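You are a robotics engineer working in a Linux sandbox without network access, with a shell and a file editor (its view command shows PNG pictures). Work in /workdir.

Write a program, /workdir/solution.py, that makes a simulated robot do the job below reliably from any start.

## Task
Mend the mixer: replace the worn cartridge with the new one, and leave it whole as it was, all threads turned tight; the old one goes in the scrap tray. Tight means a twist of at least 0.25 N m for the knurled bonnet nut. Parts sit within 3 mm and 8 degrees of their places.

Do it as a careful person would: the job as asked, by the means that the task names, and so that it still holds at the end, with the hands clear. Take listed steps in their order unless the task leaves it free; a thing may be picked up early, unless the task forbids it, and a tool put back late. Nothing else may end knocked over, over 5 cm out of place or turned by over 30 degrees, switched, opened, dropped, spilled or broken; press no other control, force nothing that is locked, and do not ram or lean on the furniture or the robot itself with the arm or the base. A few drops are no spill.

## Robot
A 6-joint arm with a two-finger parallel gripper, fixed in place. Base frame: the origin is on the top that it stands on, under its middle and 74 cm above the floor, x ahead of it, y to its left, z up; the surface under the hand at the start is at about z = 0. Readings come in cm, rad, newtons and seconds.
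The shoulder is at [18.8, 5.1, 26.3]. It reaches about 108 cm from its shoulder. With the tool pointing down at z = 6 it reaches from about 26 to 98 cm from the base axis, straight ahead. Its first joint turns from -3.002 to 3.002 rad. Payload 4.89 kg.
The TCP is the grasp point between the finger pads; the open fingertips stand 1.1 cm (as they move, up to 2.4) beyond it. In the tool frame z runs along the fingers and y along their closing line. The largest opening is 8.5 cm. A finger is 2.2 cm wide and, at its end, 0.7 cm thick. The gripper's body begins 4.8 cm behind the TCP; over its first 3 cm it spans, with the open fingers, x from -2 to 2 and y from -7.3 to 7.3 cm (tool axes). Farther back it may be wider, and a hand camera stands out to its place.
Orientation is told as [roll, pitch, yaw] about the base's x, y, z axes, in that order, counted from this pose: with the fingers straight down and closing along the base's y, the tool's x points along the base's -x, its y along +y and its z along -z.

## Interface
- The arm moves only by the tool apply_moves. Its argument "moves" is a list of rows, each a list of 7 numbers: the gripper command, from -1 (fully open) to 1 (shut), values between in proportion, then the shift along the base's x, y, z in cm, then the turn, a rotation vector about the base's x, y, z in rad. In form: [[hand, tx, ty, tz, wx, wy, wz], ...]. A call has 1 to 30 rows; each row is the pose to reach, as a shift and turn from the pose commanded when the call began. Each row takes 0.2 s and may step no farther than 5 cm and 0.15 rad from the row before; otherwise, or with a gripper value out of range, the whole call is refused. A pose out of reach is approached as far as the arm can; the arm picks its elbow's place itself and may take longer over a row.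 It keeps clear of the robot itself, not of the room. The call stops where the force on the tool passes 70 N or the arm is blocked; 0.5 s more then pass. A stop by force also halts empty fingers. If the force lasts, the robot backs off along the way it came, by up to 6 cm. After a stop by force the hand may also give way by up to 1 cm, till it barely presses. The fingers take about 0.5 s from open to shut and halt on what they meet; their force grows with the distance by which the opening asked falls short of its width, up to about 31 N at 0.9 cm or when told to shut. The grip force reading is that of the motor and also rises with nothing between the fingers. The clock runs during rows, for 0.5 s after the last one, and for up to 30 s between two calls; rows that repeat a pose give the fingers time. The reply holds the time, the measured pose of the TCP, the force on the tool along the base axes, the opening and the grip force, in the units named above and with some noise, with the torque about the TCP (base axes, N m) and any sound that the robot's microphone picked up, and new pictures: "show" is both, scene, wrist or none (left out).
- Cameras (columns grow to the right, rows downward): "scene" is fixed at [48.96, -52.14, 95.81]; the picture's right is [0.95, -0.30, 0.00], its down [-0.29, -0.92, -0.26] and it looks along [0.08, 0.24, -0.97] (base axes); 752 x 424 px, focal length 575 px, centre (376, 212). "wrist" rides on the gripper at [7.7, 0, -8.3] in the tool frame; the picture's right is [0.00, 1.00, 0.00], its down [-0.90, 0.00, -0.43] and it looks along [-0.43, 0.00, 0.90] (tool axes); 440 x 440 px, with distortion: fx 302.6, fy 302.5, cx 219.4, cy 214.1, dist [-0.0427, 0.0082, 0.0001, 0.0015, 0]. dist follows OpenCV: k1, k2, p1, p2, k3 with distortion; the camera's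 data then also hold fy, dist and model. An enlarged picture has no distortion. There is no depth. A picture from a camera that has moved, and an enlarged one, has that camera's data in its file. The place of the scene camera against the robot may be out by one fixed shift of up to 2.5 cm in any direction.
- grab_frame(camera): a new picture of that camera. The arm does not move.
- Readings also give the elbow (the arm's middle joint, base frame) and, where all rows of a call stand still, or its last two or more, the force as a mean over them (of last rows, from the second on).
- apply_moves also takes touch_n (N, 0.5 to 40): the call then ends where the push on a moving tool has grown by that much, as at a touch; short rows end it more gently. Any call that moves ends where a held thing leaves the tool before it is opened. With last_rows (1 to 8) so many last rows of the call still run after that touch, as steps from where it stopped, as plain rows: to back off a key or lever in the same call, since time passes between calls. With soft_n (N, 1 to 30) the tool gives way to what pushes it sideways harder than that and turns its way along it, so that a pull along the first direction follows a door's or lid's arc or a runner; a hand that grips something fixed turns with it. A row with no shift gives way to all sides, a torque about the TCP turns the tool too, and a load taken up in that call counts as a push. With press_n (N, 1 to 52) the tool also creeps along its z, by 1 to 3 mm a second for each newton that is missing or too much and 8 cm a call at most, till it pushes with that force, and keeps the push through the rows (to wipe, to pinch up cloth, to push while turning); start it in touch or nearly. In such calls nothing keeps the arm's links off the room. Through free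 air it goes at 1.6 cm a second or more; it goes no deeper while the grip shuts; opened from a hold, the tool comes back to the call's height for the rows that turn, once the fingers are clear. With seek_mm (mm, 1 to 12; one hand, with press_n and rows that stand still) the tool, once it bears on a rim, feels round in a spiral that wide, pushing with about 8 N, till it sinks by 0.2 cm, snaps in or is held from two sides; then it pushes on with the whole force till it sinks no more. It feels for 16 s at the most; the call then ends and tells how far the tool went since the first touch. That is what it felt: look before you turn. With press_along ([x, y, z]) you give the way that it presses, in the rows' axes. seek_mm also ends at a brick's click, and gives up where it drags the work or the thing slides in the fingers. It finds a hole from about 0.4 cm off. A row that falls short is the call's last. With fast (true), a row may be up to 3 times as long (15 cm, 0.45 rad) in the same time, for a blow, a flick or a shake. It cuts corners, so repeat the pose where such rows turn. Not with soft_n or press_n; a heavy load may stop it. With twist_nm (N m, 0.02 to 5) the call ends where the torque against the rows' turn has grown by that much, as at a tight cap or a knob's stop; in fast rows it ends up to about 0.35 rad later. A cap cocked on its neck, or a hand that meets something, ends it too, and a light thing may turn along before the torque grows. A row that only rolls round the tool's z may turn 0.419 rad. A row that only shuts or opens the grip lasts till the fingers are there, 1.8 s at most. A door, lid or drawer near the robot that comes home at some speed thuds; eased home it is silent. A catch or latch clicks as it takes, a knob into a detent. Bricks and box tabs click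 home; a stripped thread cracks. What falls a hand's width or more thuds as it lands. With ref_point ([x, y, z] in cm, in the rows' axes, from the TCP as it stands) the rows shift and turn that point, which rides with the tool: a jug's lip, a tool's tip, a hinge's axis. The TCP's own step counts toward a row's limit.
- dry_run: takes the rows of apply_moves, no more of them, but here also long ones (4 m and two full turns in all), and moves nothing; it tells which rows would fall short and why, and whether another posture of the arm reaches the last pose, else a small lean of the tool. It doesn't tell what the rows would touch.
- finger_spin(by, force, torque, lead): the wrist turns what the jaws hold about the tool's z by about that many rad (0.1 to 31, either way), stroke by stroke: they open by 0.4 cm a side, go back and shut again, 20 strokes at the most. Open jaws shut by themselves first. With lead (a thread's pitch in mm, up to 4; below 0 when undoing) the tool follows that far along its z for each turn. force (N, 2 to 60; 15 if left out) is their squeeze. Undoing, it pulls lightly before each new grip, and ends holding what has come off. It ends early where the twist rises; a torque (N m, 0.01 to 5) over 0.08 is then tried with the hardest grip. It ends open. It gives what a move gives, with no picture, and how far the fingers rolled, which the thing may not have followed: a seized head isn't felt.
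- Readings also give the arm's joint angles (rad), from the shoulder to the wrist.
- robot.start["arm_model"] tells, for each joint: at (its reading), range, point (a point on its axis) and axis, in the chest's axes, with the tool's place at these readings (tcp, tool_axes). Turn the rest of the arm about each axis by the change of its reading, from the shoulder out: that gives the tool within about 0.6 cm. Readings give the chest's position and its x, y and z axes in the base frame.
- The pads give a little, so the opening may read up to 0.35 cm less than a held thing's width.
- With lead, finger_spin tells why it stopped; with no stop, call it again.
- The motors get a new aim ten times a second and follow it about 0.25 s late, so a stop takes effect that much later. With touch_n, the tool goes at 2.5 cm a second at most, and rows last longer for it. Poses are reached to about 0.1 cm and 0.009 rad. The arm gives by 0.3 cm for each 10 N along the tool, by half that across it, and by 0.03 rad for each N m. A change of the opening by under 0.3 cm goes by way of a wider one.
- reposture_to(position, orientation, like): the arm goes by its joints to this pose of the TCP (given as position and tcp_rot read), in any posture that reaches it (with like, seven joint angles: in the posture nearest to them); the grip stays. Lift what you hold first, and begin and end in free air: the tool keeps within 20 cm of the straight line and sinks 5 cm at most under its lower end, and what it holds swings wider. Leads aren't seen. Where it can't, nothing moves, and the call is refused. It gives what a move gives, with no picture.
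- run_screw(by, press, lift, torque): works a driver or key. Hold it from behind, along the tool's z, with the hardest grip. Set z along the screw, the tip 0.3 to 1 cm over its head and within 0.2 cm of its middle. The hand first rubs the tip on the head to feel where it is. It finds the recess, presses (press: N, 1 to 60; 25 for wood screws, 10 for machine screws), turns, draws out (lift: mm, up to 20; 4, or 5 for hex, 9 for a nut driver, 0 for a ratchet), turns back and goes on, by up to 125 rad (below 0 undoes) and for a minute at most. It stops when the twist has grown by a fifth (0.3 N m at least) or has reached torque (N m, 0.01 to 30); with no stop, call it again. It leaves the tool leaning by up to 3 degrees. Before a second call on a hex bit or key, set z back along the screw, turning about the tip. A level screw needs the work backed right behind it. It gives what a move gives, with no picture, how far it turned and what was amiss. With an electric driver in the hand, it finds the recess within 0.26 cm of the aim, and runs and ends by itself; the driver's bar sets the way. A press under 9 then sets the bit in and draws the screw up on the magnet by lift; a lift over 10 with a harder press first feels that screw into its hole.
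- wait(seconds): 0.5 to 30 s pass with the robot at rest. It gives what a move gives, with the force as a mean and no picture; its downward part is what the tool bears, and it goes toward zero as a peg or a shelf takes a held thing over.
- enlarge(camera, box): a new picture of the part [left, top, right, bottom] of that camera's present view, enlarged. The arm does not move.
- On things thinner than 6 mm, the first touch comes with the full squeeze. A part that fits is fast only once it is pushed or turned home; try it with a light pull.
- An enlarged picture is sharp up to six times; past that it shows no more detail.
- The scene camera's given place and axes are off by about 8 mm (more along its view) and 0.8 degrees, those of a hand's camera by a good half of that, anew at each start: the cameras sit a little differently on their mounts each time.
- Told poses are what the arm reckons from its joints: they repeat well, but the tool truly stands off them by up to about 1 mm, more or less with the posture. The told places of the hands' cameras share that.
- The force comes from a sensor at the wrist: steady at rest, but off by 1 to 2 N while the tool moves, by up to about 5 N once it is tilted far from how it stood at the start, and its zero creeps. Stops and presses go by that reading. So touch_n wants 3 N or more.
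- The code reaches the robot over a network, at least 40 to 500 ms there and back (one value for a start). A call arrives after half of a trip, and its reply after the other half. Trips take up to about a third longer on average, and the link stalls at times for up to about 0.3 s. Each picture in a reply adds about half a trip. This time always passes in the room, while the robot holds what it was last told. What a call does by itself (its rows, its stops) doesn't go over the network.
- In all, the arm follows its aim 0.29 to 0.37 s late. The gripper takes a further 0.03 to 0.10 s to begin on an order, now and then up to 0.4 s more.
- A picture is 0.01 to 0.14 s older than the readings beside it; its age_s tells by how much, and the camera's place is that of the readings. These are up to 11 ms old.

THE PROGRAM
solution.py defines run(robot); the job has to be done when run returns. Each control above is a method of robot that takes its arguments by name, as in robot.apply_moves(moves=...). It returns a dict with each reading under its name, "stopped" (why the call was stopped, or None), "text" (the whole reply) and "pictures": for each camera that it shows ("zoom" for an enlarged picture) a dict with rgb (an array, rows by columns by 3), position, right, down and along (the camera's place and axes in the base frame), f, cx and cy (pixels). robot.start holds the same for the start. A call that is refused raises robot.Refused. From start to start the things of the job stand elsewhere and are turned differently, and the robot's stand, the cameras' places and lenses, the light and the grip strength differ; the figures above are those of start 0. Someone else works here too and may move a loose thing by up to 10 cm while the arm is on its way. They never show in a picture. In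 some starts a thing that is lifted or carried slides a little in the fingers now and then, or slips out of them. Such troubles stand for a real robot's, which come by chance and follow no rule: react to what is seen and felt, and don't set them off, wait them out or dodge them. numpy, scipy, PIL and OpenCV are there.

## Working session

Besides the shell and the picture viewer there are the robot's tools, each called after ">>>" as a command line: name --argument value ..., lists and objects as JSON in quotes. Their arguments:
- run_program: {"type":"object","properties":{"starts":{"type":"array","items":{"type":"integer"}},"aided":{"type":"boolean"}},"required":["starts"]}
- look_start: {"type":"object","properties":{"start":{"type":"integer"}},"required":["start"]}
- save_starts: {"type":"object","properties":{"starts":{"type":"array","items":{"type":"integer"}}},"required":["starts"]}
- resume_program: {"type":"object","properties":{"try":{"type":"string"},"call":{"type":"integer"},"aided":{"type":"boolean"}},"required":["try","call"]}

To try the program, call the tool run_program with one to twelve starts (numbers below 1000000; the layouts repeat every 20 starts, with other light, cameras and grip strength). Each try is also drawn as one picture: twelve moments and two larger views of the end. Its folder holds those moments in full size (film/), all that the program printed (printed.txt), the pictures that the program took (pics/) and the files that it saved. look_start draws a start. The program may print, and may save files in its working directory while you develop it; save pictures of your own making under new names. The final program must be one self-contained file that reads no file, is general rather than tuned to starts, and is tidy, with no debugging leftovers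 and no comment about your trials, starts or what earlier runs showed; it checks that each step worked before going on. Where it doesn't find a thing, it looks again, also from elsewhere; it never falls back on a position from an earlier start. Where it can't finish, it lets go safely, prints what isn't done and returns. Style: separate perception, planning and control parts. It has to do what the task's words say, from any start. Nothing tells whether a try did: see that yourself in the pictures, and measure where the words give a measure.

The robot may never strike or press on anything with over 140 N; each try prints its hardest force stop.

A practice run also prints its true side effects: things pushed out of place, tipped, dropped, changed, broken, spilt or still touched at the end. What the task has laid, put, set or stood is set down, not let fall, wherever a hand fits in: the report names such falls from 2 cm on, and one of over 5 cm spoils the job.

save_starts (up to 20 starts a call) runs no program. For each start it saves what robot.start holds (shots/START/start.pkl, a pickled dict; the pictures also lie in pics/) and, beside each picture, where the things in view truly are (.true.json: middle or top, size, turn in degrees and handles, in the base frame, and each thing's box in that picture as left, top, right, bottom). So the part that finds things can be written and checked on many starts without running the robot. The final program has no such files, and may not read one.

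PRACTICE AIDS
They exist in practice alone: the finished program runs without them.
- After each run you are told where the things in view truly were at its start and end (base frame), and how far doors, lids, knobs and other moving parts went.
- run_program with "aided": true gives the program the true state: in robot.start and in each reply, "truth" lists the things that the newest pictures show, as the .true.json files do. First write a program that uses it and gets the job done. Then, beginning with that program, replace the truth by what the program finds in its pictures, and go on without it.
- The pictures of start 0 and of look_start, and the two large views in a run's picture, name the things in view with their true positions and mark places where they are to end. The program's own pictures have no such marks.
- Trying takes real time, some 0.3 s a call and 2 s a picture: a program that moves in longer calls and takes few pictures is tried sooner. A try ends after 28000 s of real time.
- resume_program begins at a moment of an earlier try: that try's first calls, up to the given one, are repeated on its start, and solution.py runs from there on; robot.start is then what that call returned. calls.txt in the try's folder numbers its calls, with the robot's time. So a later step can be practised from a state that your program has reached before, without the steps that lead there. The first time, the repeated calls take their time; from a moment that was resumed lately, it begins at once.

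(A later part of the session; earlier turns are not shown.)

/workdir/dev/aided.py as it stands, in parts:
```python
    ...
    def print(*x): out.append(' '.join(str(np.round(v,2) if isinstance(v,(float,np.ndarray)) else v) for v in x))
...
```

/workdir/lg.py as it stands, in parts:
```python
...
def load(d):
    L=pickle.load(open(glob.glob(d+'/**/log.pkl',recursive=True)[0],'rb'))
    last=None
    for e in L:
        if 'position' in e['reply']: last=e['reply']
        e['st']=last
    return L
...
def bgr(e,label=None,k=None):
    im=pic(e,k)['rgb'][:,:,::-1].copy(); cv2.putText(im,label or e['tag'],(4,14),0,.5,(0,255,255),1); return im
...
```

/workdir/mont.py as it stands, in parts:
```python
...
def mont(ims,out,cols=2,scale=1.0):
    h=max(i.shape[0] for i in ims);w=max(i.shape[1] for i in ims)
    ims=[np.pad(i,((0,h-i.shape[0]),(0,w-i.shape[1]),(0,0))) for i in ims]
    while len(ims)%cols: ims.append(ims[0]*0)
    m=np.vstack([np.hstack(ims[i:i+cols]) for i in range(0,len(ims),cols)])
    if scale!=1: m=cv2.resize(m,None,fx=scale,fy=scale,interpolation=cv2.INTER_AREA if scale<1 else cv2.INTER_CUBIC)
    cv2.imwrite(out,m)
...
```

```bash
cd /workdir && ls -la . dev && cat dev/p0_head.py dev/p1a.py
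```

```text
.:
total 84
drwxr-xr-x  8 agent agent  4096 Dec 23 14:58 .
drwxr-xr-x 22 root  root   4096 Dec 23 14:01 ..
drwxr-xr-x  2 agent agent  4096 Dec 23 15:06 dev
-rw-r--r--  1 agent agent  2171 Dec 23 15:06 lg.py
-rw-r--r--  1 agent agent   729 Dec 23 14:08 mont.py
drwxr-xr-x  2 agent agent  4096 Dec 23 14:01 pics
drwxr-xr-x 24 agent agent  4096 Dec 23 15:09 runs
drwxr-xr-x 42 agent agent  4096 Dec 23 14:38 shots
-rw-r--r--  1 agent agent 30512 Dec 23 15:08 solution.py
drwxr-xr-x  3 agent agent  4096 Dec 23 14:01 start0
-rw-r--r--  1 agent agent   866 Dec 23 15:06 t.py
-rw-r--r--  1 agent agent  2195 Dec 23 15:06 tcal.py
-rw-r--r--  1 agent agent   716 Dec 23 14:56 tplate.py
drwxr-xr-x  2 agent agent  4096 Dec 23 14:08 v

dev:
total 76
drwxr-xr-x 2 agent agent  4096 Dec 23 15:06 .
drwxr-xr-x 8 agent agent  4096 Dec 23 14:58 ..
-rw-r--r-- 1 agent agent  7489 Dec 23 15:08 aided.py
-rw-r--r-- 1 agent agent  1296 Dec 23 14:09 e1.py
-rw-r--r-- 1 agent agent   832 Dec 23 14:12 e2.py
-rw-r--r-- 1 agent agent  1508 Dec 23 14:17 e3.py
-rw-r--r-- 1 agent agent  1563 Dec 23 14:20 e4.py
-rw-r--r-- 1 agent agent  2263 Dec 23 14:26 e5.py
-rw-r--r-- 1 agent agent   573 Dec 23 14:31 e6.py
-rw-r--r-- 1 agent agent  1951 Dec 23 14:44 p0_head.py
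-rw-r--r-- 1 agent agent 12350 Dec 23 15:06 p1a.py
-rw-r--r-- 1 agent agent  7814 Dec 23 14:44 p3_control.py
-rw-r--r-- 1 agent agent   908 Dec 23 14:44 rec.py
-rw-r--r-- 1 agent agent  3351 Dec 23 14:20 xlib.py
"""Replace the cartridge of a mixer tap.

The lever, the dome and the bonnet nut come off and are laid on free spots of the bench, the worn
cartridge goes in the scrap tray, the new one goes in with its lug in the slot, and the tap is built
up again. Lengths are in cm, angles in rad, forces in N, all in the robot's base frame.
"""
import math
from dataclasses import dataclass, replace

import cv2
import numpy as np
from scipy import ndimage, optimize
from scipy.spatial.transform import Rotation

TURN = 2 * math.pi
QUARTER = math.pi / 2
UP = np.array([0.0, 0.0, 1.0])
FINGERS_DOWN = np.diag([-1.0, 1.0, -1.0])
FULL_OPENING = 8.5


class Trouble(Exception):
    """A step could not be done."""


def wrap(angle):
    return (angle + math.pi) % TURN - math.pi


def heading(yaw):
    return np.array([math.cos(yaw), math.sin(yaw)])


def about_z(angle):
    c, s = math.cos(angle), math.sin(angle)
    return np.array([[c, -s, 0.0], [s, c, 0.0], [0.0, 0.0, 1.0]])


def about_y(angle):
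    c, s = math.cos(angle), math.sin(angle)
    return np.array([[c, 0.0, s], [0.0, 1.0, 0.0], [-s, 0.0, c]])


def turned(rotvec):
    return cv2.Rodrigues(np.asarray(rotvec, float))[0]


def at(xy, z):
    return np.array([xy[0], xy[1], z], float)


@dataclass(frozen=True)
class Pose:
    """A pose of the hand. At yaw 0 its camera looks toward +x; a positive tilt raises the camera's side."""
    point: np.ndarray
    yaw: float
    tilt: float = 0.0

    @property
    def axes(self):
        return about_z(self.yaw) @ about_y(self.tilt) @ FINGERS_DOWN

    def at_height(self, z):
        return replace(self, point=at(self.point, z))

    def raised(self, dz):
        return replace(self, point=self.point + dz * UP)

    def toward(self, other, share):
        return Pose(self.point + share * (other.point - self.point),
                    self.yaw + share * (other.yaw - self.yaw),
                    self.tilt + share * (other.tilt - self.tilt))


# ======================================================================================
# Perception
# ======================================================================================

BENCH_HUE = np.array([-0.24, -0.12])            # log(R/G), log(B/G) of the bench under white light
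PLATE_HALF, PLATE_TOP = (4.2, 6.2), 0.3         # along and across the spout
DOTS = {"red": np.array([0.8, -0.4, 2.53]), "blue": np.array([0.8, 0.4, 2.53])}   # in the lever's frame
LEVER_SEAT = 11.5


class Camera:
    """A pinhole camera with its place in the base frame."""

    def __init__(self, centre, axes, picture):
        self.centre, self.axes = centre, axes
        self.focal = np.array([picture["f"], picture.get("fy", picture["f"])])
        self.middle = np.array([picture["cx"], picture["cy"]]) - 0.5
        self.dist = picture.get("dist")
        self.size = np.array(picture["rgb"].shape[1::-1])

    def project(self, points):
        local = (np.asarray(points, float) - self.centre) @ self.axes
        xy = local[..., :2] / np.maximum(local[..., 2:], 0.1)
        if self.dist is not None:
            k1, k2, p1, p2, _ = self.dist
            x, y = np.clip(xy[..., 0], -2, 2), np.clip(xy[..., 1], -2, 2)
            r2 = x * x + y * y
            xy = xy * (1 + k1 * r2 + k2 * r2 * r2)[..., None] + np.stack(
                [2 * p1 * x * y + p2 * (r2 + 2 * x * x), p1 * (r2 + 2 * y * y) + 2 * p2 * x * y], -1)
        return self.middle + self.focal * xy

    def on_level(self, pixel, z):
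        """The point at height z that a pixel shows."""
        xy = (np.asarray(pixel, float) - self.middle) / self.focal
        if self.dist is not None:
            xy = cv2.undistortPoints(xy.reshape(1, 1, 2), np.eye(3), np.asarray(self.dist, float)).ravel()
        ray = self.axes @ np.r_[xy, 1.0]
        return self.centre + ray * (z - self.centre[2]) / min(ray[2], -1e-3)

    def scale(self, point):
        """Pixels per cm at a point."""
        return self.focal[0] / max((point - self.centre) @ self.axes[:, 2], 0.1)

    def shows(self, pixels, margin=0):
        return ((pixels >= margin) & (pixels <= self.size - 1 - margin)).all(-1)


class View(Camera):
    """A picture, its camera and its colours, balanced so that the bench has its own green."""

    def __init__(self, picture, cast=None):
        self.told = (np.array(picture["position"], float),
                     np.array([picture["right"], picture["down"], picture["along"]], float).T)
        super().__init__(*self.told, picture)
        self.rgb = cv2.GaussianBlur(picture["rgb"].astype(np.float32), (0, 0), 0.8)
        self.log = np.log(self.rgb + 6)
        hue = self.log[..., ::2] - self.log[..., 1:2]
        if cast is None:
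            greenish = (hue @ [1.2, 0.8] < -0.2) & (hue[..., 0] < 0.1) & (hue[..., 1] < 0.1) & (self.rgb[..., 1] > 45)
            cast = np.median(hue[greenish], 0) - BENCH_HUE if greenish.mean() > 0.02 else np.zeros(2)
        self.cast = cast
        self.redness, self.blueness = np.moveaxis(hue - cast.astype(np.float32), -1, 0)
        self.clear = np.ones(self.redness.shape, bool)

    def remount(self, mount):
        """Corrects the told place of the camera by a shift and a turn in the camera's own axes."""
        centre, axes = self.told
        self.centre, self.axes = centre + axes @ mount[:3], axes @ turned(mount[3:])
        return self

    def colour(self, name):
        """How surely each pixel has the colour, from 0 to 1."""
        r, b = self.redness, self.blueness
        margins = {
            "bench": lambda: (-r - 0.12, 0.06 - b, (b + 0.45) / 2),
            "red": lambda: (r - 0.14, (b + 0.12 + 0.25 * r) / 2, (0.3 - b) / 2),
            "orange": lambda: ((r - 0.25) / 2, (-b - 0.02 - 0.25 * r) / 2, (r + 0.55 * b) / 2),
            "blue": lambda: ((b - 0.2) / 2, (b - r - 0.3) / 2),
            "brass": lambda: ((-b - 0.22) / 2, r + 0.02, (-0.6 * b - r) / 2),
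        }[name]()
        return (np.clip(0.5 + np.minimum.reduce(margins) / 0.08, 0, 1) * self.clear).astype(np.float32)


def sample(field, pixels):
    """The field's values at the pixels; 0 outside the picture."""
    flat = np.clip(pixels, -9, 9999).astype(np.float32).reshape(-1, pixels.shape[-2], 2)
    values = cv2.remap(field.astype(np.float32, copy=False), flat, None, cv2.INTER_LINEAR)
    return values.reshape(pixels.shape[:-1] + field.shape[2:])


class Grid:
    """A square map of the bench round a point."""

    def __init__(self, middle, half, cell):
        self.cell, self.corner = cell, np.asarray(middle[:2], float) - half
        steps = np.arange(round(2 * half / cell) + 1) * cell
        self.xy = self.corner + np.stack(np.meshgrid(steps, steps, indexing="ij"), -1)

    def pixels(self, camera, z):
        return camera.project(np.dstack([self.xy, np.full(self.xy.shape[:2], z)]))

    def read(self, layer, xy):
        index = np.clip(np.round((np.asarray(xy)[..., :2] - self.corner) / self.cell).astype(int), 0, len(layer) - 1)
        return layer[index[..., 0], index[..., 1]]

    def peak(self, layer):
        index = np.unravel_index(np.argmax(layer), layer.shape)
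        return layer[index], self.xy[index]


def mean_over(layer, stencil):
    return cv2.filter2D(layer, -1, (stencil / stencil.sum()).astype(np.float32), borderType=cv2.BORDER_CONSTANT)


def find_plate(view, grid, yaws):
    """The mixer's plate, two red strips beside a pale middle on the green: (score, middle, yaw up to half a turn)."""
    pixels = grid.pixels(view, PLATE_TOP)
    red, bench, orange = (sample(view.colour(name), pixels) for name in ("red", "bench", "orange"))
    pale = np.clip(view.shows(pixels) - red - bench - orange, 0, 1)
    offsets = Grid((0, 0), 10, grid.cell).xy
    best = (0.0, None, None)
    for yaw in yaws:
        along, across = np.abs(offsets @ heading(yaw)), offsets @ heading(yaw + QUARTER)
        outside = np.maximum(along - PLATE_HALF[0], np.abs(across) - PLATE_HALF[1])
        strips = [mean_over(red, (outside < -0.1) & (side * across > 4.4)) for side in (1, -1)]
        score = ((np.minimum(*strips) + strips[0] + strips[1]) / 3
                 * mean_over(bench, (outside > 0.3) & (outside < 2))
                 * mean_over(pale, (outside < -0.4) & (np.abs(across) < 4.1)))
        value, middle = grid.peak(score)
        if value > best[0]:
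            best = (value, middle, yaw)
    return best


def find_edges(view, field, points, outward, reach):
    """Where the field falls most steeply on the way out through each point: (pixels, normals, falls)."""
    pixels = view.project(points)
    normals = outward / np.maximum(np.linalg.norm(outward, axis=-1, keepdims=True), 1e-9)
    steps = np.arange(-reach - 2, reach + 2.1, 0.5)
    lines = pixels[:, None] + normals[:, None] * steps[:, None]
    fall = -ndimage.gaussian_filter1d(sample(field, lines), 2.0, axis=1, order=1, mode="nearest")
    rows, k = np.arange(len(points)), fall[:, 4:-4].argmax(1) + 4
    before, peak, after = fall[rows, k - 1], fall[rows, k], fall[rows, k + 1]
    shift = steps[k] + 0.5 * np.clip((after - before) / (2 * (2 * peak - before - after) + 1e-9), -1, 1)
    seen = sample(view.clear, lines).min(1) > 0.9
    return pixels + normals * shift[:, None], normals, peak * seen


def image_normals(view, points, tangents, inner):
    """Directions in the picture across an outline, away from points inside it."""
    pixels = view.project(points)
    normals = (view.project(points + 0.01 * tangents) - pixels)[:, ::-1] * [1, -1]
    return normals * np.sign((normals * (pixels - view.project(inner))).sum(1))[:, None]


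def plate_outline(view, middle, yaw):
    """Points of the plate's outline in its own frame, with where the picture has them and their normals."""
    camera = (view.centre - at(middle, 0)) @ about_z(yaw)
    points, tangents = [], []
    for axis in (0, 1):
        for side in (1, -1):
            for along in np.arange(-PLATE_HALF[1 - axis] + 0.3, PLATE_HALF[1 - axis] - 0.2, 0.2):
                if axis == 1 or abs(along) > 4.5:
                    point = np.array([along, along, PLATE_TOP / (2 if side * camera[axis] > PLATE_HALF[axis] else 1)])
                    point[axis] = side * PLATE_HALF[axis]
                    points.append(point)
                    tangents.append(np.eye(3)[1 - axis])
    points, tangents = np.array(points), np.array(tangents)
    red, bench = view.colour("red"), view.colour("bench")
    pose = np.r_[middle, 0.0, yaw]
    for reach in (0.45, 0.15):
        placed = pose[:3] + points @ about_z(pose[3]).T
        outward = image_normals(view, placed, tangents @ about_z(pose[3]).T, pose[:3])
        pixels, normals, fall = find_edges(view, view.redness, placed, outward, reach * view.scale(pose[:3]))
        good = (fall > 0.01) & (sample(red, pixels - 5 * normals) > 0.5) & (sample(bench, pixels + 6 * normals) > 0.5)
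        if good.sum() < 40:
            return None
        pose = optimize.least_squares(
            lambda p: ((view.project(p[:3] + points @ about_z(p[3]).T) - pixels) * normals).sum(1)[good],
            pose, loss="soft_l1", f_scale=0.5).x
    return points[good], pixels[good], normals[good]


def find_dots(view, near, radius):
    """The pixels of the lever's red and blue dot, if they are within the radius of a point at their height."""
    spots = {}
    for name, channel in (("red", 0), ("blue", 2)):
        count, labels, stats, middles = cv2.connectedComponentsWithStats((view.colour(name) > 0.5).astype(np.uint8))
        tint = view.rgb[..., channel] - view.rgb[..., 1] * math.exp(view.cast[channel // 2])
        spots[name] = []
        for k in range(1, count):
            point = view.on_level(middles[k], near[2])
            if np.linalg.norm(point - near) < radius and 0.03 < stats[k, 4] / view.scale(point) ** 2 < 0.3:
                weight = np.clip(tint / np.median(tint[labels == k]) - 0.3, 0, 0.5)
                weight *= cv2.dilate((labels == k).astype(np.uint8), np.ones((5, 5)))
                spots[name].append(np.array(ndimage.center_of_mass(weight))[::-1])
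    for red in spots["red"]:
        for blue in spots["blue"]:
            gap = np.linalg.norm(view.on_level(red, near[2]) - view.on_level(blue, near[2]))
            if abs(gap - np.linalg.norm(DOTS["red"] - DOTS["blue"])) < 0.15:
                return np.array([red, blue])
    return None


def lever_from_dots(view, dots, foot):
    """The hub's axis and the handle's yaw of an upright lever whose foot is at that height."""
    red, blue = (view.on_level(pixel, foot + DOTS["red"][2])[:2] for pixel in dots)
    yaw = math.atan2(*(blue - red)[::-1]) - QUARTER
    return (red + blue) / 2 - DOTS["red"][0] * heading(yaw), yaw


def calibrate(views, middle, yaw):
    """Fits the mixer's axis, its yaw and the hand camera's mounting error to views from all round it."""
    dots = [find_dots(view, at(middle, LEVER_SEAT + DOTS["red"][2]), 3.5) for view in views]
    sides = [math.cos(lever_from_dots(view, pair, LEVER_SEAT)[1] - yaw)
             for view, pair in zip(views, dots) if pair is not None]
    if len(sides) < 4:
        return None
    yaw += 0.0 if np.median(sides) > 0 else math.pi
    outlines = []
    for view in views:
        score, spot, turn = find_plate(view, Grid(middle, 12, 0.2), yaw + np.radians(np.arange(-8, 9, 2)))
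        outlines.append(plate_outline(view, spot, turn) if score > 0.1 else None)
    if sum(outline is not None for outline in outlines) < 4:
        return None
    on_top = np.array([DOTS["red"], DOTS["blue"]]) + LEVER_SEAT * UP

    def misses(p):
        result = [p[3:6] / 2, p[6:9] / 0.05]
        for view, pair, outline in zip(views, dots, outlines):
            view.remount(p[3:9])
            if pair is not None:
                result.append(3 * (view.project(at(p, 0) + on_top @ about_z(p[2]).T) - pair).ravel())
            if outline is not None:
                points, pixels, normals = outline
                result.append(0.5 * ((view.project(at(p, 0) + points @ about_z(p[2]).T) - pixels) * normals).sum(1))
        return np.concatenate(result)

    fit = optimize.least_squares(misses, np.r_[middle, yaw, np.zeros(6)], loss="soft_l1", x_scale="jac")
    calibrate.dbg = (dots, outlines, fit)  #DEV
    if np.median(np.abs(fit.fun)) > 0.6:
        return None
    return fit.x[:2], fit.x[2], fit.x[3:]
```

```bash
cd /workdir && cat dev/p3_control.py dev/rec.py dev/aided.py lg.py mont.py
```

```text
# ======================================================================================
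# Control
# ======================================================================================

class Kinematics:
    """The arm's chain of joints, from the model that the robot tells."""

    def __init__(self, start):
        model = start["arm_model"]
        origin, axes = np.array(start["chest position"]), np.array(start["chest axes"]).T
        self.zero = np.array(model["at"])
        self.limits = np.array(model["range"])
        self.points = origin + np.array(model["point"]) @ axes.T
        self.directions = np.array(model["axis"]) @ axes.T
        self.tcp = origin + axes @ model["tcp"]
        self.tool = axes @ np.array(model["tool_axes"]).T

    def forward(self, joints):
        """The TCP, the tool's axes, and a point and the direction of every joint axis."""
        turn, shift, points, directions = np.eye(3), np.zeros(3), [], []
        for angle, point, direction in zip(joints - self.zero, self.points, self.directions):
            points.append(turn @ point + shift)
            directions.append(turn @ direction)
            turn = turn @ turned(direction * angle)
            shift = points[-1] - turn @ point
        return turn @ self.tcp + shift, turn @ self.tool, np.array(points), np.array(directions)

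    def solve(self, joints, pose):
        """The joint angles near the given ones that reach the pose, or None."""
        for _ in range(15):
            tcp, tool, points, directions = self.forward(joints)
            miss = np.r_[pose.point - tcp, 30 * cv2.Rodrigues(pose.axes @ tool.T)[0].ravel()]
            if np.abs(miss).max() < 0.05:
                return joints
            jacobian = np.vstack([np.cross(directions, tcp - points).T, 30 * directions.T])
            step = np.linalg.solve(jacobian.T @ jacobian + 0.1 * np.eye(len(joints)), jacobian.T @ miss)
            joints = joints + step * min(1.0, 0.5 / np.abs(step).max())
        return None

    def follow(self, joints, start, end):
        """The joint angles after a straight move between two poses, or None if it passes a limit."""
        steps = math.ceil(max(np.linalg.norm(end.point - start.point) / 8,
                              abs(end.yaw - start.yaw) / 0.8, abs(end.tilt - start.tilt) / 0.2, 1))
        movable = self.limits[:, 1] > self.limits[:, 0]
        for k in range(steps):
            joints = self.solve(joints, start.toward(end, (k + 1) / steps))
            if joints is None:
                return None
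            room = np.minimum(joints - self.limits[:, 0], self.limits[:, 1] - joints)[movable].min()
            if room < (0.12 if k == steps - 1 else 0.03):
                return None
        return joints


class Arm:
    """Moves the hand to poses in the base frame, and keeps the latest readings."""

    def __init__(self, robot):
        self.robot = robot
        self.kinematics = Kinematics(robot.start)
        self.grip = -1.0
        self.sounds = []
        self._read(robot.start)
        self._adopt_measured()
        self.pose = Pose(self.point, robot.start["tcp_rot"][2], robot.start["tcp_rot"][1])

    def _read(self, reply):
        self.reply = reply
        self.point = np.array(reply["position"], float)
        self.axes = Rotation.from_euler("xyz", reply["tcp_rot"]).as_matrix() @ FINGERS_DOWN
        self.joints = np.array(reply["joint angles"], float)
        self.force = np.array(reply.get("mean force", reply["force"]), float)
        self.twist = reply["moment"][2]
        self.width = reply["width"]
        self.stopped = reply["stopped"]
        if reply.get("heard"):
            self.sounds += str(reply["heard"]).replace(",", " ").split()

    def _adopt_measured(self):
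        self.aim_point, self.aim_axes = self.point.copy(), self.axes.copy()

    def _row(self, point, axes):
        turn = Rotation.from_matrix(axes @ self.aim_axes.T).as_rotvec()
        return [float(v) for v in (self.grip, *(point - self.aim_point), *turn)]

    def _send(self, poses, **options):
        """One call through the poses. The robot's own aim is tracked, since rows are relative to it."""
        self._read(self.robot.apply_moves(moves=[self._row(p.point, p.axes) for p in poses], **options))
        start, end = self.pose, poses[-1]
        if not self.stopped:
            self.pose, self.aim_point, self.aim_axes = end, end.point, end.axes
            return
        way = end.point - start.point
        if "row's line" in self.stopped and way @ way > 1e-4:
            self.pose = start.toward(end, (self.point - start.point) @ way / (way @ way))
            self.aim_point, self.aim_axes = self.pose.point, self.pose.axes
        else:
            self._adopt_measured()
            middle = (start.yaw + end.yaw) / 2
            _, pitch, yaw = self.reply["tcp_rot"]
            self.pose = Pose(self.point, middle + wrap(yaw - middle), pitch if abs(pitch) > 0.03 else 0.0)

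    def reachable(self, pose):
        """The pose with its yaw wound so that the wrist gets there by the shortest way, or None."""
        nearest = self.pose.yaw + wrap(pose.yaw - self.pose.yaw)
        for yaw in (nearest, nearest - math.copysign(TURN, nearest - self.pose.yaw)):
            if self.kinematics.follow(self.joints, self.pose, replace(pose, yaw=yaw)) is not None:
                return replace(pose, yaw=yaw)
        return None

    def glide(self, end, step=4.0, turn=0.14, rest=0, **options):
        """Goes straight to the pose, with its yaw as it is wound. Tells whether it arrived."""
        start = self.pose
        angle = math.hypot(end.yaw - start.yaw, end.tilt - start.tilt)
        count = math.ceil(max(np.linalg.norm(end.point - start.point) / step, angle / turn, 1))
        poses = [start.toward(end, (k + 1) / count) for k in range(count)] + [end] * rest
        per_call = min(30, int(3.0 / max(angle / count, 0.01)))
        for first in range(0, len(poses), per_call):
            self._send(poses[first:first + per_call], **options)
            if self.stopped:
                return False
        return True

    def move(self, pose, **options):
        """Goes straight to the pose, turning the way that the wrist allows. Tells whether it arrived."""
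        end = self.reachable(pose)
        if end is None:
            raise Trouble("a pose is out of the arm's reach")
        return self.glide(end, **options)

    def roll(self, yaw):
        """Turns the empty, upright hand on the spot, at the wrist's own pace."""
        return self.glide(replace(self.pose, yaw=yaw), turn=0.4)

    def settle(self):
        """Takes out the last fraction of a millimetre between the hand, in free air, and its pose."""
        for _ in range(3):
            shift = self.pose.point - self.point
            turn = Rotation.from_matrix(self.pose.axes @ self.axes.T).as_rotvec()
            if np.linalg.norm(shift[:2]) < 0.03 and np.linalg.norm(turn) < 0.005:
                return
            self._read(self.robot.apply_moves(moves=[[float(v) for v in (self.grip, *(0.7 * shift), *(0.7 * turn))]]))

    def fingers(self, opening):
        """Sets the opening; 0 shuts the fingers with their whole force."""
        self.preset(opening)
        self._send([self.pose])

    def preset(self, opening):
        """Sets the opening that the fingers take during the next move."""
        self.grip = float(np.clip(1 - 2 * opening / FULL_OPENING, -1, 1))

    def pause(self, seconds=0.5):
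        self._read(self.robot.wait(seconds=seconds))

    def wrist_range(self):
        """The lowest and the highest yaw that the upright hand can take on this spot."""
        low, high = self.kinematics.limits[-1]
        middle = self.pose.yaw + self.joints[-1]
        return middle - high + 0.2, middle - low - 0.2


import pickle as _pickle, traceback as _tb, sys as _sys, time as _time
class _Rec:
    def __init__(s, robot):
        s._r=robot; s.start=robot.start; s.Refused=robot.Refused; s.log=[]; s.tag=''; s._add('start',{},robot.start)
    def _add(s,name,kw,r):
        r2=dict(r); r2['pictures']={k:dict(v,rgb=cv2.imencode('.png',v['rgb'])[1]) for k,v in (r.get('pictures') or {}).items()}
        st=[f.name for f in _tb.extract_stack()[:-2] if f.filename==_Rec.__init__.__code__.co_filename]
        s.log.append(dict(name=name,kw=kw,reply=r2,tag=s.tag,stack=st,cpu=_time.process_time()))
    def __getattr__(s,name):
        f=getattr(s._r,name)
        def g(**kw):
            r=f(**kw); s._add(name,kw,r); return r
        return g
_run=run
def run(robot):
    rec=_Rec(robot)
    try: _run(rec)
    except Exception: print(_tb.format_exc()[-1500:])
    finally: _pickle.dump(rec.log,open('log.pkl','wb'))


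def run(robot):
    a=Arm(robot); cal=[]; S={'e':0,'held':None}; out=[]
    def print(*x): out.append(' '.join(str(np.round(v,2) if isinstance(v,(float,np.ndarray)) else v) for v in x))
    robot.out=out
    def truth(r,name):
        for x in r.get('truth') or []:
            if name in x['name'] and 'leaflet' not in x['name']: return x
    def zoom(P,half,tag):
        robot.tag=tag
        C=a.point+a.axes@np.array([7.7,0,-8.3]); A=a.axes@np.array([[0,1,0],[-.903,0,-.43],[-.43,0,.903]]).T; f,cx,cy=302.6,219.4,214.1
        q=A.T@(np.array(P)-C); u=cx+f*q[0]/q[2]; v=cy+f*q[1]/q[2]; h=min(220,f*half/q[2])
        u=np.clip(u,h,440-h); v=np.clip(v,h,440-h)
        r=robot.enlarge(camera='wrist',box=[int(u-h),int(v-h),int(u+h),int(v+h)]); robot.tag=''
        if tag=='cal': cal.append(View(r['pictures']['zoom']))
        return r
    def full(tag,cam='wrist'):
        robot.tag=tag; r=robot.grab_frame(camera=cam); robot.tag=''; return r
    def inhand(tag):
        robot.tag='hand '+tag; r=robot.enlarge(camera='wrist',box=[105,150,335,380]); robot.tag=''; return r
    def mv(p,yaw,**k):
        if not a.move(Pose(p,yaw),**k) and 'touch_n' not in k:
            print('STOP',a.stopped,a.point,a.sounds[-2:]); full('stop'); full('stop','scene'); robot.wait(seconds=2); t=truth(full('stop2','scene'),S['held']) or truth(full('stop2'),S['held']); print(S['held'],t and (t['centre'],t['tilt']))
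            if t:
                a.preset(8.5); mv(at(a.point,19),a.pose.yaw)
                for y in (-1.5,0.5): mv(at(t['centre'],19),y); full('fallen '+S['held']); zoom(np.array(t['centre']),7,'fallenz '+S['held'])
            raise Trouble('stop')
    d=truth(robot.start,'dome'); l=truth(robot.start,'lever'); psi=math.radians(d['yaw']-90)
    M=(np.array(d['centre'][:2])+np.array(l['centre'][:2])-3.25*heading(psi))/2
    pos={'new':np.array(truth(robot.start,'new')['centre'][:2]),'tray':np.array(truth(robot.start,'tray')['top'][:2])}
    mv(at(a.point,max(34,a.point[2])),0)
    for k,(dy,z,back) in enumerate([(1,33,4),(0,33,4),(-1,33,4),(2,33,4)]):
        y=psi+dy*QUARTER
        if a.reachable(Pose(at(M-back*heading(y),z),y)) is None: y+=0.5
        mv(at(M-back*heading(y),z),y); full('survey'); zoom(at(M,3),8,'cal')
    for dy in (2,1,0):
        y=psi+dy*QUARTER
        if a.reachable(Pose(at(M,19),y)) is None: y-=0.5
        mv(at(M,19),y); zoom(at(M,5),8.5,'cal')
    M0=M; M,p2,mount=calibrate(cal,M,psi); print('cal',M-M0,math.degrees(wrap(p2-psi))); psi+=wrap(p2-psi)
    free=psi-math.radians(55)
    spots={'lever':M+16*heading(free-0.9),'dome':M+14*heading(free-0.1),'nut':M+22*heading(free+0.25)}
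    if np.linalg.norm(M-[26.8,-36])<1: spots={'lever':np.array([10,-47.]),'dome':np.array([22,-55.]),'nut':np.array([32,-52.])}
    def park(name,w):
        P=spots[name]; r=inhand(name+' up')
        if name=='lever':
            v=View(r['pictures']['zoom']).remount(mount); dd=find_dots(v,a.point+.43*UP,1.5)
            if dd is not None:
                c,_=lever_from_dots(v,dd,a.point[2]-2.1); S['e']=(a.axes.T@(at(c,a.point[2])-a.point))[1]; print('e',S['e'])
                if abs(S['e'])>.15: S['e']=0
        y=psi
        mv(at(P,a.pose.point[2]),y,step=3); mv(at(P,4),y,step=3); inhand(name+' down')
        mv(at(P,1),y,step=.1,touch_n=4)
        a.fingers(w+2); a.preset(8.5); mv(at(P,18),y); full('parked '+name); pos[name]=P
    def take(name,z,w):
        a.preset(8.5); mv(at(M,18),psi); zoom(at(M,11),4,'top '+name)
        a.preset(w+1.8); mv(at(M,z),psi,step=1.5); a.settle(); f0=a.force; a.fingers(0); S['held']=name; a.sounds=[]; inhand(name+' grip')
    def lift():
        mv(a.pose.point+[0,0,2.5],a.pose.yaw,step=.4); mv(at(M,18),a.pose.yaw,step=1.5); a.sounds=[]
    take('lever',13.6,3.8); lift(); park('lever',3.8)
    take('dome',10.95,5.1); lift(); park('dome',5.1)
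    take('nut',11.1,4.6); a.fingers(6)
    lo,hi=a.wrist_range(); z=11.1
    for k in range(5):
        a.roll(lo); a.fingers(0); z+=(hi-lo)*.15/TURN
        a.glide(Pose(at(M,z),hi))
        if k>=3:
            a.glide(Pose(at(M,z+.4),hi),rest=2)
            if a.point[2]>z+.25: break
            a.glide(Pose(at(M,z),hi))
        a.fingers(6)
    lift(); park('nut',4.6)
    take('worn',12.6,2.4); lift(); inhand('worn up')
    def hover(name,y,z=18):
        for i in range(3):
            mv(at(pos[name],z),y,step=3); r=full('hover '+name); t=truth(r,name) or truth(full('s','scene'),name)
            P=np.array((t.get('centre') or t.get('top'))[:2]); yy=math.radians(t['yaw']-90)
            P=P-{'lever':3.25,'new':.15}.get(name,0)*heading(yy)
            mvd=np.linalg.norm(P-pos[name]); pos[name]=P
            if mvd<1: return P,yy
            print('MOVED',name,mvd)
    P,_=hover('tray',psi)
    y=math.atan2(*(M-P)[::-1])+QUARTER*0
    mv(at(P,9),psi,step=3); inhand('worn down'); mv(at(P,4),psi,step=.15,touch_n=4); a.fingers(4.5); mv(at(P,18),psi); a.fingers(8.5); full('in tray')
    def pick(name,z,w,two=True):
        a.preset(8.5); mv(at(a.point,18),a.pose.yaw)
        P,y=hover(name,psi)
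        zoom(at(P,2),5,'near '+name)
        if name=='new':
            mv(at(P,18),psi+2*QUARTER if a.reachable(Pose(at(P,18),psi+2*QUARTER)) else psi+2.5); zoom(at(P,3),3.5,'near2 new')
        if name in('nut','dome'): y=psi
        k=round(wrap(psi-y)/QUARTER) if name=='new' else 0
        g=y+k*QUARTER
        g1=g+QUARTER*two
        mv(at(P,18),g1); mv(at(P,z+5),g1); r=zoom(at(P,z-2),5,'close '+name); t=truth(r,name); pass
        a.preset(w+2.2); mv(at(P,z),g1,step=.5,touch_n=6); a.fingers(0)
        if two: a.fingers(w+2.2); a.roll(a.pose.yaw-QUARTER); a.fingers(0)
        S['held']=name; inhand(name+' picked')
        mv(at(P,19),g,step=3); inhand(name+' raised'); mv(at(M,19),psi+k*QUARTER,step=3)
    def put(name,z0,z1,n=4):
        off=a.pose.axes@[0 if name=='lever' else S['e'],S['e'],0]
        mv(at(M,z0)-off,a.pose.yaw); a.settle(); inhand(name+' over'); mv(at(M,z1)-off,a.pose.yaw,step=.15,touch_n=n); print('put',name,a.point[2],a.sounds)
        for i in range(3):
            if a.point[2]<z1+1.0: break
            p0=a.point; a._read(robot.apply_moves(moves=[[1,0,0,0,0,0,0]]*2,press_n=5,seek_mm=2)); a._adopt_measured(); a.pose=Pose(a.point,a.pose.yaw)
            print('seek',a.point-p0); mv(at(a.point,z1),a.pose.yaw,step=.15,touch_n=n); print(a.point[2],a.sounds)
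        a.sounds=[]; inhand(name+' in')
    pick('new',7.3,.9); put('new',18.2,13.5); a.fingers(4); mv(at(M,18),a.pose.yaw); a.fingers(8.5); zoom(at(M,11),4,'fitted new')
    pick('nut',2.25,4.6); put('nut',16.5,11)
    lo,hi=a.wrist_range(); z=a.pose.point[2]-.12; tot=0
    for k in range(6):
        y0=a.pose.yaw; z-=(y0-lo)*.15/TURN
        ok=a.glide(Pose(at(M,z),lo),turn=.12,twist_nm=.45); tot+=y0-a.pose.yaw
        if not ok: break
        a.fingers(6); a.glide(a.pose.raised(.12)); a.roll(hi); a.fingers(0)
    print('tight',tot,a.point[2],a.twist)
    a.fingers(6); mv(at(M,18),a.pose.yaw); a.fingers(8.5); zoom(at(M,11),4,'fitted nut')
    pick('dome',2.2,5.1); put('dome',16.5,10.5,8); a.fingers(7); mv(at(M,18),a.pose.yaw); print(a.sounds); a.fingers(8.5); zoom(at(M,11),4,'fitted dome')
    pick('lever',2.25,3.8,False); put('lever',16.5,13,8); a.fingers(6); mv(at(M,19),a.pose.yaw); print(a.sounds); a.fingers(8.5); zoom(at(M,5),8.5,'fitted lever')
    mv(at(M,30),a.pose.yaw)

_job=run
def run(robot):
    try: _job(robot)
    except Trouble as e: robot.out.append(str(e))
    finally: print('; '.join(robot.out))
import pickle,glob,cv2,numpy as np,math
from scipy.spatial.transform import Rotation as Rot
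from mont import mont
R0=np.diag([-1.,1,-1])
def load(d):
    L=pickle.load(open(glob.glob(d+'/**/log.pkl',recursive=True)[0],'rb'))
    last=None
    for e in L:
        if 'position' in e['reply']: last=e['reply']
        e['st']=last
    return L
def pic(e,k=None):
    ps=e['reply']['pictures']; p=dict(ps[k] if k else list(ps.values())[-1]); p['rgb']=cv2.imdecode(p['rgb'],1); return p
def bgr(e,label=None,k=None):
    im=pic(e,k)['rgb'][:,:,::-1].copy(); cv2.putText(im,label or e['tag'],(4,14),0,.5,(0,255,255),1); return im
def truth(e,name):
    for x in e['reply'].get('truth') or []:
        if name in x['name'] and 'leaflet' not in x['name'] : return x
def tool(e): return np.array(e['st']['position']),Rot.from_euler('xyz',e['st']['tcp_rot']).as_matrix()@R0
def inhand(L):
    for i,e in enumerate(L):
        if e['tag'].startswith('hand'):
            t=truth(e,e['tag'].split()[1]); p,R=tool(e)
            if t: print(i,e['tag'],np.round(R.T@(np.array(t['centre'])-p),2),'yaw',round((t['yaw']-90-math.degrees(e['st']['tcp_rot'][2])+45)%90-45),'tilt',t['tilt'],'w',e['st']['width'])
def show(L,a,b):
    for i in range(a,min(b,len(L))):
        e=L[i]; r=e['reply']
        if 'position' in r: print(i,'/'.join(e['stack'][-4:-1]),'t',r['time'],'p',*r['position'],'r',*r['tcp_rot'],'F',*r.get('mean force',r['force']),'M',*r['moment'],'w',r['width'],(r['stopped'] or '')[10:50],r.get('heard') or '')
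        else: print(i,e['name'],e['tag'],'/'.join(e['stack'][-3:]))
def classes(v):
    o=np.zeros(v.rgb.shape,np.float32)
    for n,c in (('bench',(0,110,0)),('red',(0,0,255)),('orange',(0,128,255)),('blue',(255,0,0)),('brass',(0,255,255))): o+=v.colour(n)[...,None]*c
    return np.clip(o,0,255).astype(np.uint8)
def calib(L,G):
    s=G['View'](pic([e for e in L if e['tag']=='survey'][0]))
    sc,m,y=G['find_plate'](s,G['Grid'](s.centre,40,.4),np.radians(np.arange(0,180,6)))
    vs=[G['View'](pic(e)) for e in L if e['tag']=='cal']
    cast=np.median([G['View'](pic(e)).cast for e in L if e['tag']=='survey'],0)
    return (*G['calibrate'](vs,m,y),cast,vs)
import sys,cv2,numpy as np
def mont(ims,out,cols=2,scale=1.0):
    h=max(i.shape[0] for i in ims);w=max(i.shape[1] for i in ims)
    ims=[np.pad(i,((0,h-i.shape[0]),(0,w-i.shape[1]),(0,0))) for i in ims]
    while len(ims)%cols: ims.append(ims[0]*0)
    m=np.vstack([np.hstack(ims[i:i+cols]) for i in range(0,len(ims),cols)])
    if scale!=1: m=cv2.resize(m,None,fx=scale,fy=scale,interpolation=cv2.INTER_AREA if scale<1 else cv2.INTER_CUBIC)
    cv2.imwrite(out,m)
if __name__=='__main__':
    out,cols,scale=sys.argv[1],int(sys.argv[2]),float(sys.argv[3])
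    ims=[]
    for f in sys.argv[4:]:
        i=cv2.imread(f); cv2.putText(i,f.split('/')[-1][:-4],(4,14),0,0.5,(0,255,255),1); ims.append(i)
    mont(ims,out,cols,scale)
```

```bash
cd /workdir && cat > t.py <<'E'
from lg import *
L=load('runs/011_start24')
print([(i,e['tag']) for i,e in enumerate(L) if e['reply'].get('pictures')])
ims=[bgr(e) for e in L if e['tag'].split(' ')[0] in('survey','hover','parked')]
mont(ims,'v/a.png',4,1.0)
E
python t.py; ls runs
```

```text
[(0, ''), (3, 'survey'), (4, 'cal'), (6, 'survey'), (7, 'cal'), (9, 'survey'), (10, 'cal'), (13, 'survey'), (14, 'cal'), (16, 'cal'), (18, 'cal'), (20, 'cal'), (22, 'top lever'), (25, 'hand lever grip'), (28, 'hand lever up'), (31, 'hand lever down'), (35, 'parked lever'), (37, 'top dome'), (43, 'hand dome grip'), (46, 'hand dome up'), (49, 'hand dome down'), (53, 'parked dome'), (55, 'top nut'), (61, 'hand nut grip'), (91, 'hand nut up'), (95, 'hand nut down'), (99, 'parked nut'), (101, 'top worn'), (107, 'hand worn grip'), (110, 'hand worn up'), (112, 'hover tray'), (114, 'hand worn down'), (119, 'in tray'), (122, 'hover new'), (123, 'near new'), (126, 'near2 new'), (129, 'close new'), (135, 'hand new picked'), (137, 'hand new raised'), (142, 'hand new over'), (144, 'hand new in'), (148, 'fitted new'), (152, 'hover nut'), (153, 'near nut'), (156, 'close nut'), (162, 'hand nut picked'), (164, 'hand nut raised'), (167, 'hand nut over'), (170, 'hand nut in'), (199, 'fitted nut'), (202, 'hover dome'), (203, 'near dome'), (206, 'close dome'), (212, 'hand dome picked'), (214, 'hand dome raised'), (220, 'hand dome over'), (223, 'hand dome in'), (227, 'fitted dome'), (230, 'hover lever'), (231, 'near lever'), (234, 'close lever'), (237, 'hand lever picked'), (239, 'hand lever raised'), (243, 'hand lever over'),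 (247, 'hand lever in'), (251, 'fitted lever')]
002_start8
003_start6
004_start6
005_start6
006_start6
007_start6
008_start6
010_start20
010_start26
010_start32
011_start21
011_start22
011_start23
011_start24
011_start25
011_start27
011_start28
011_start29
011_start30
011_start34
011_start37
011_start38
```

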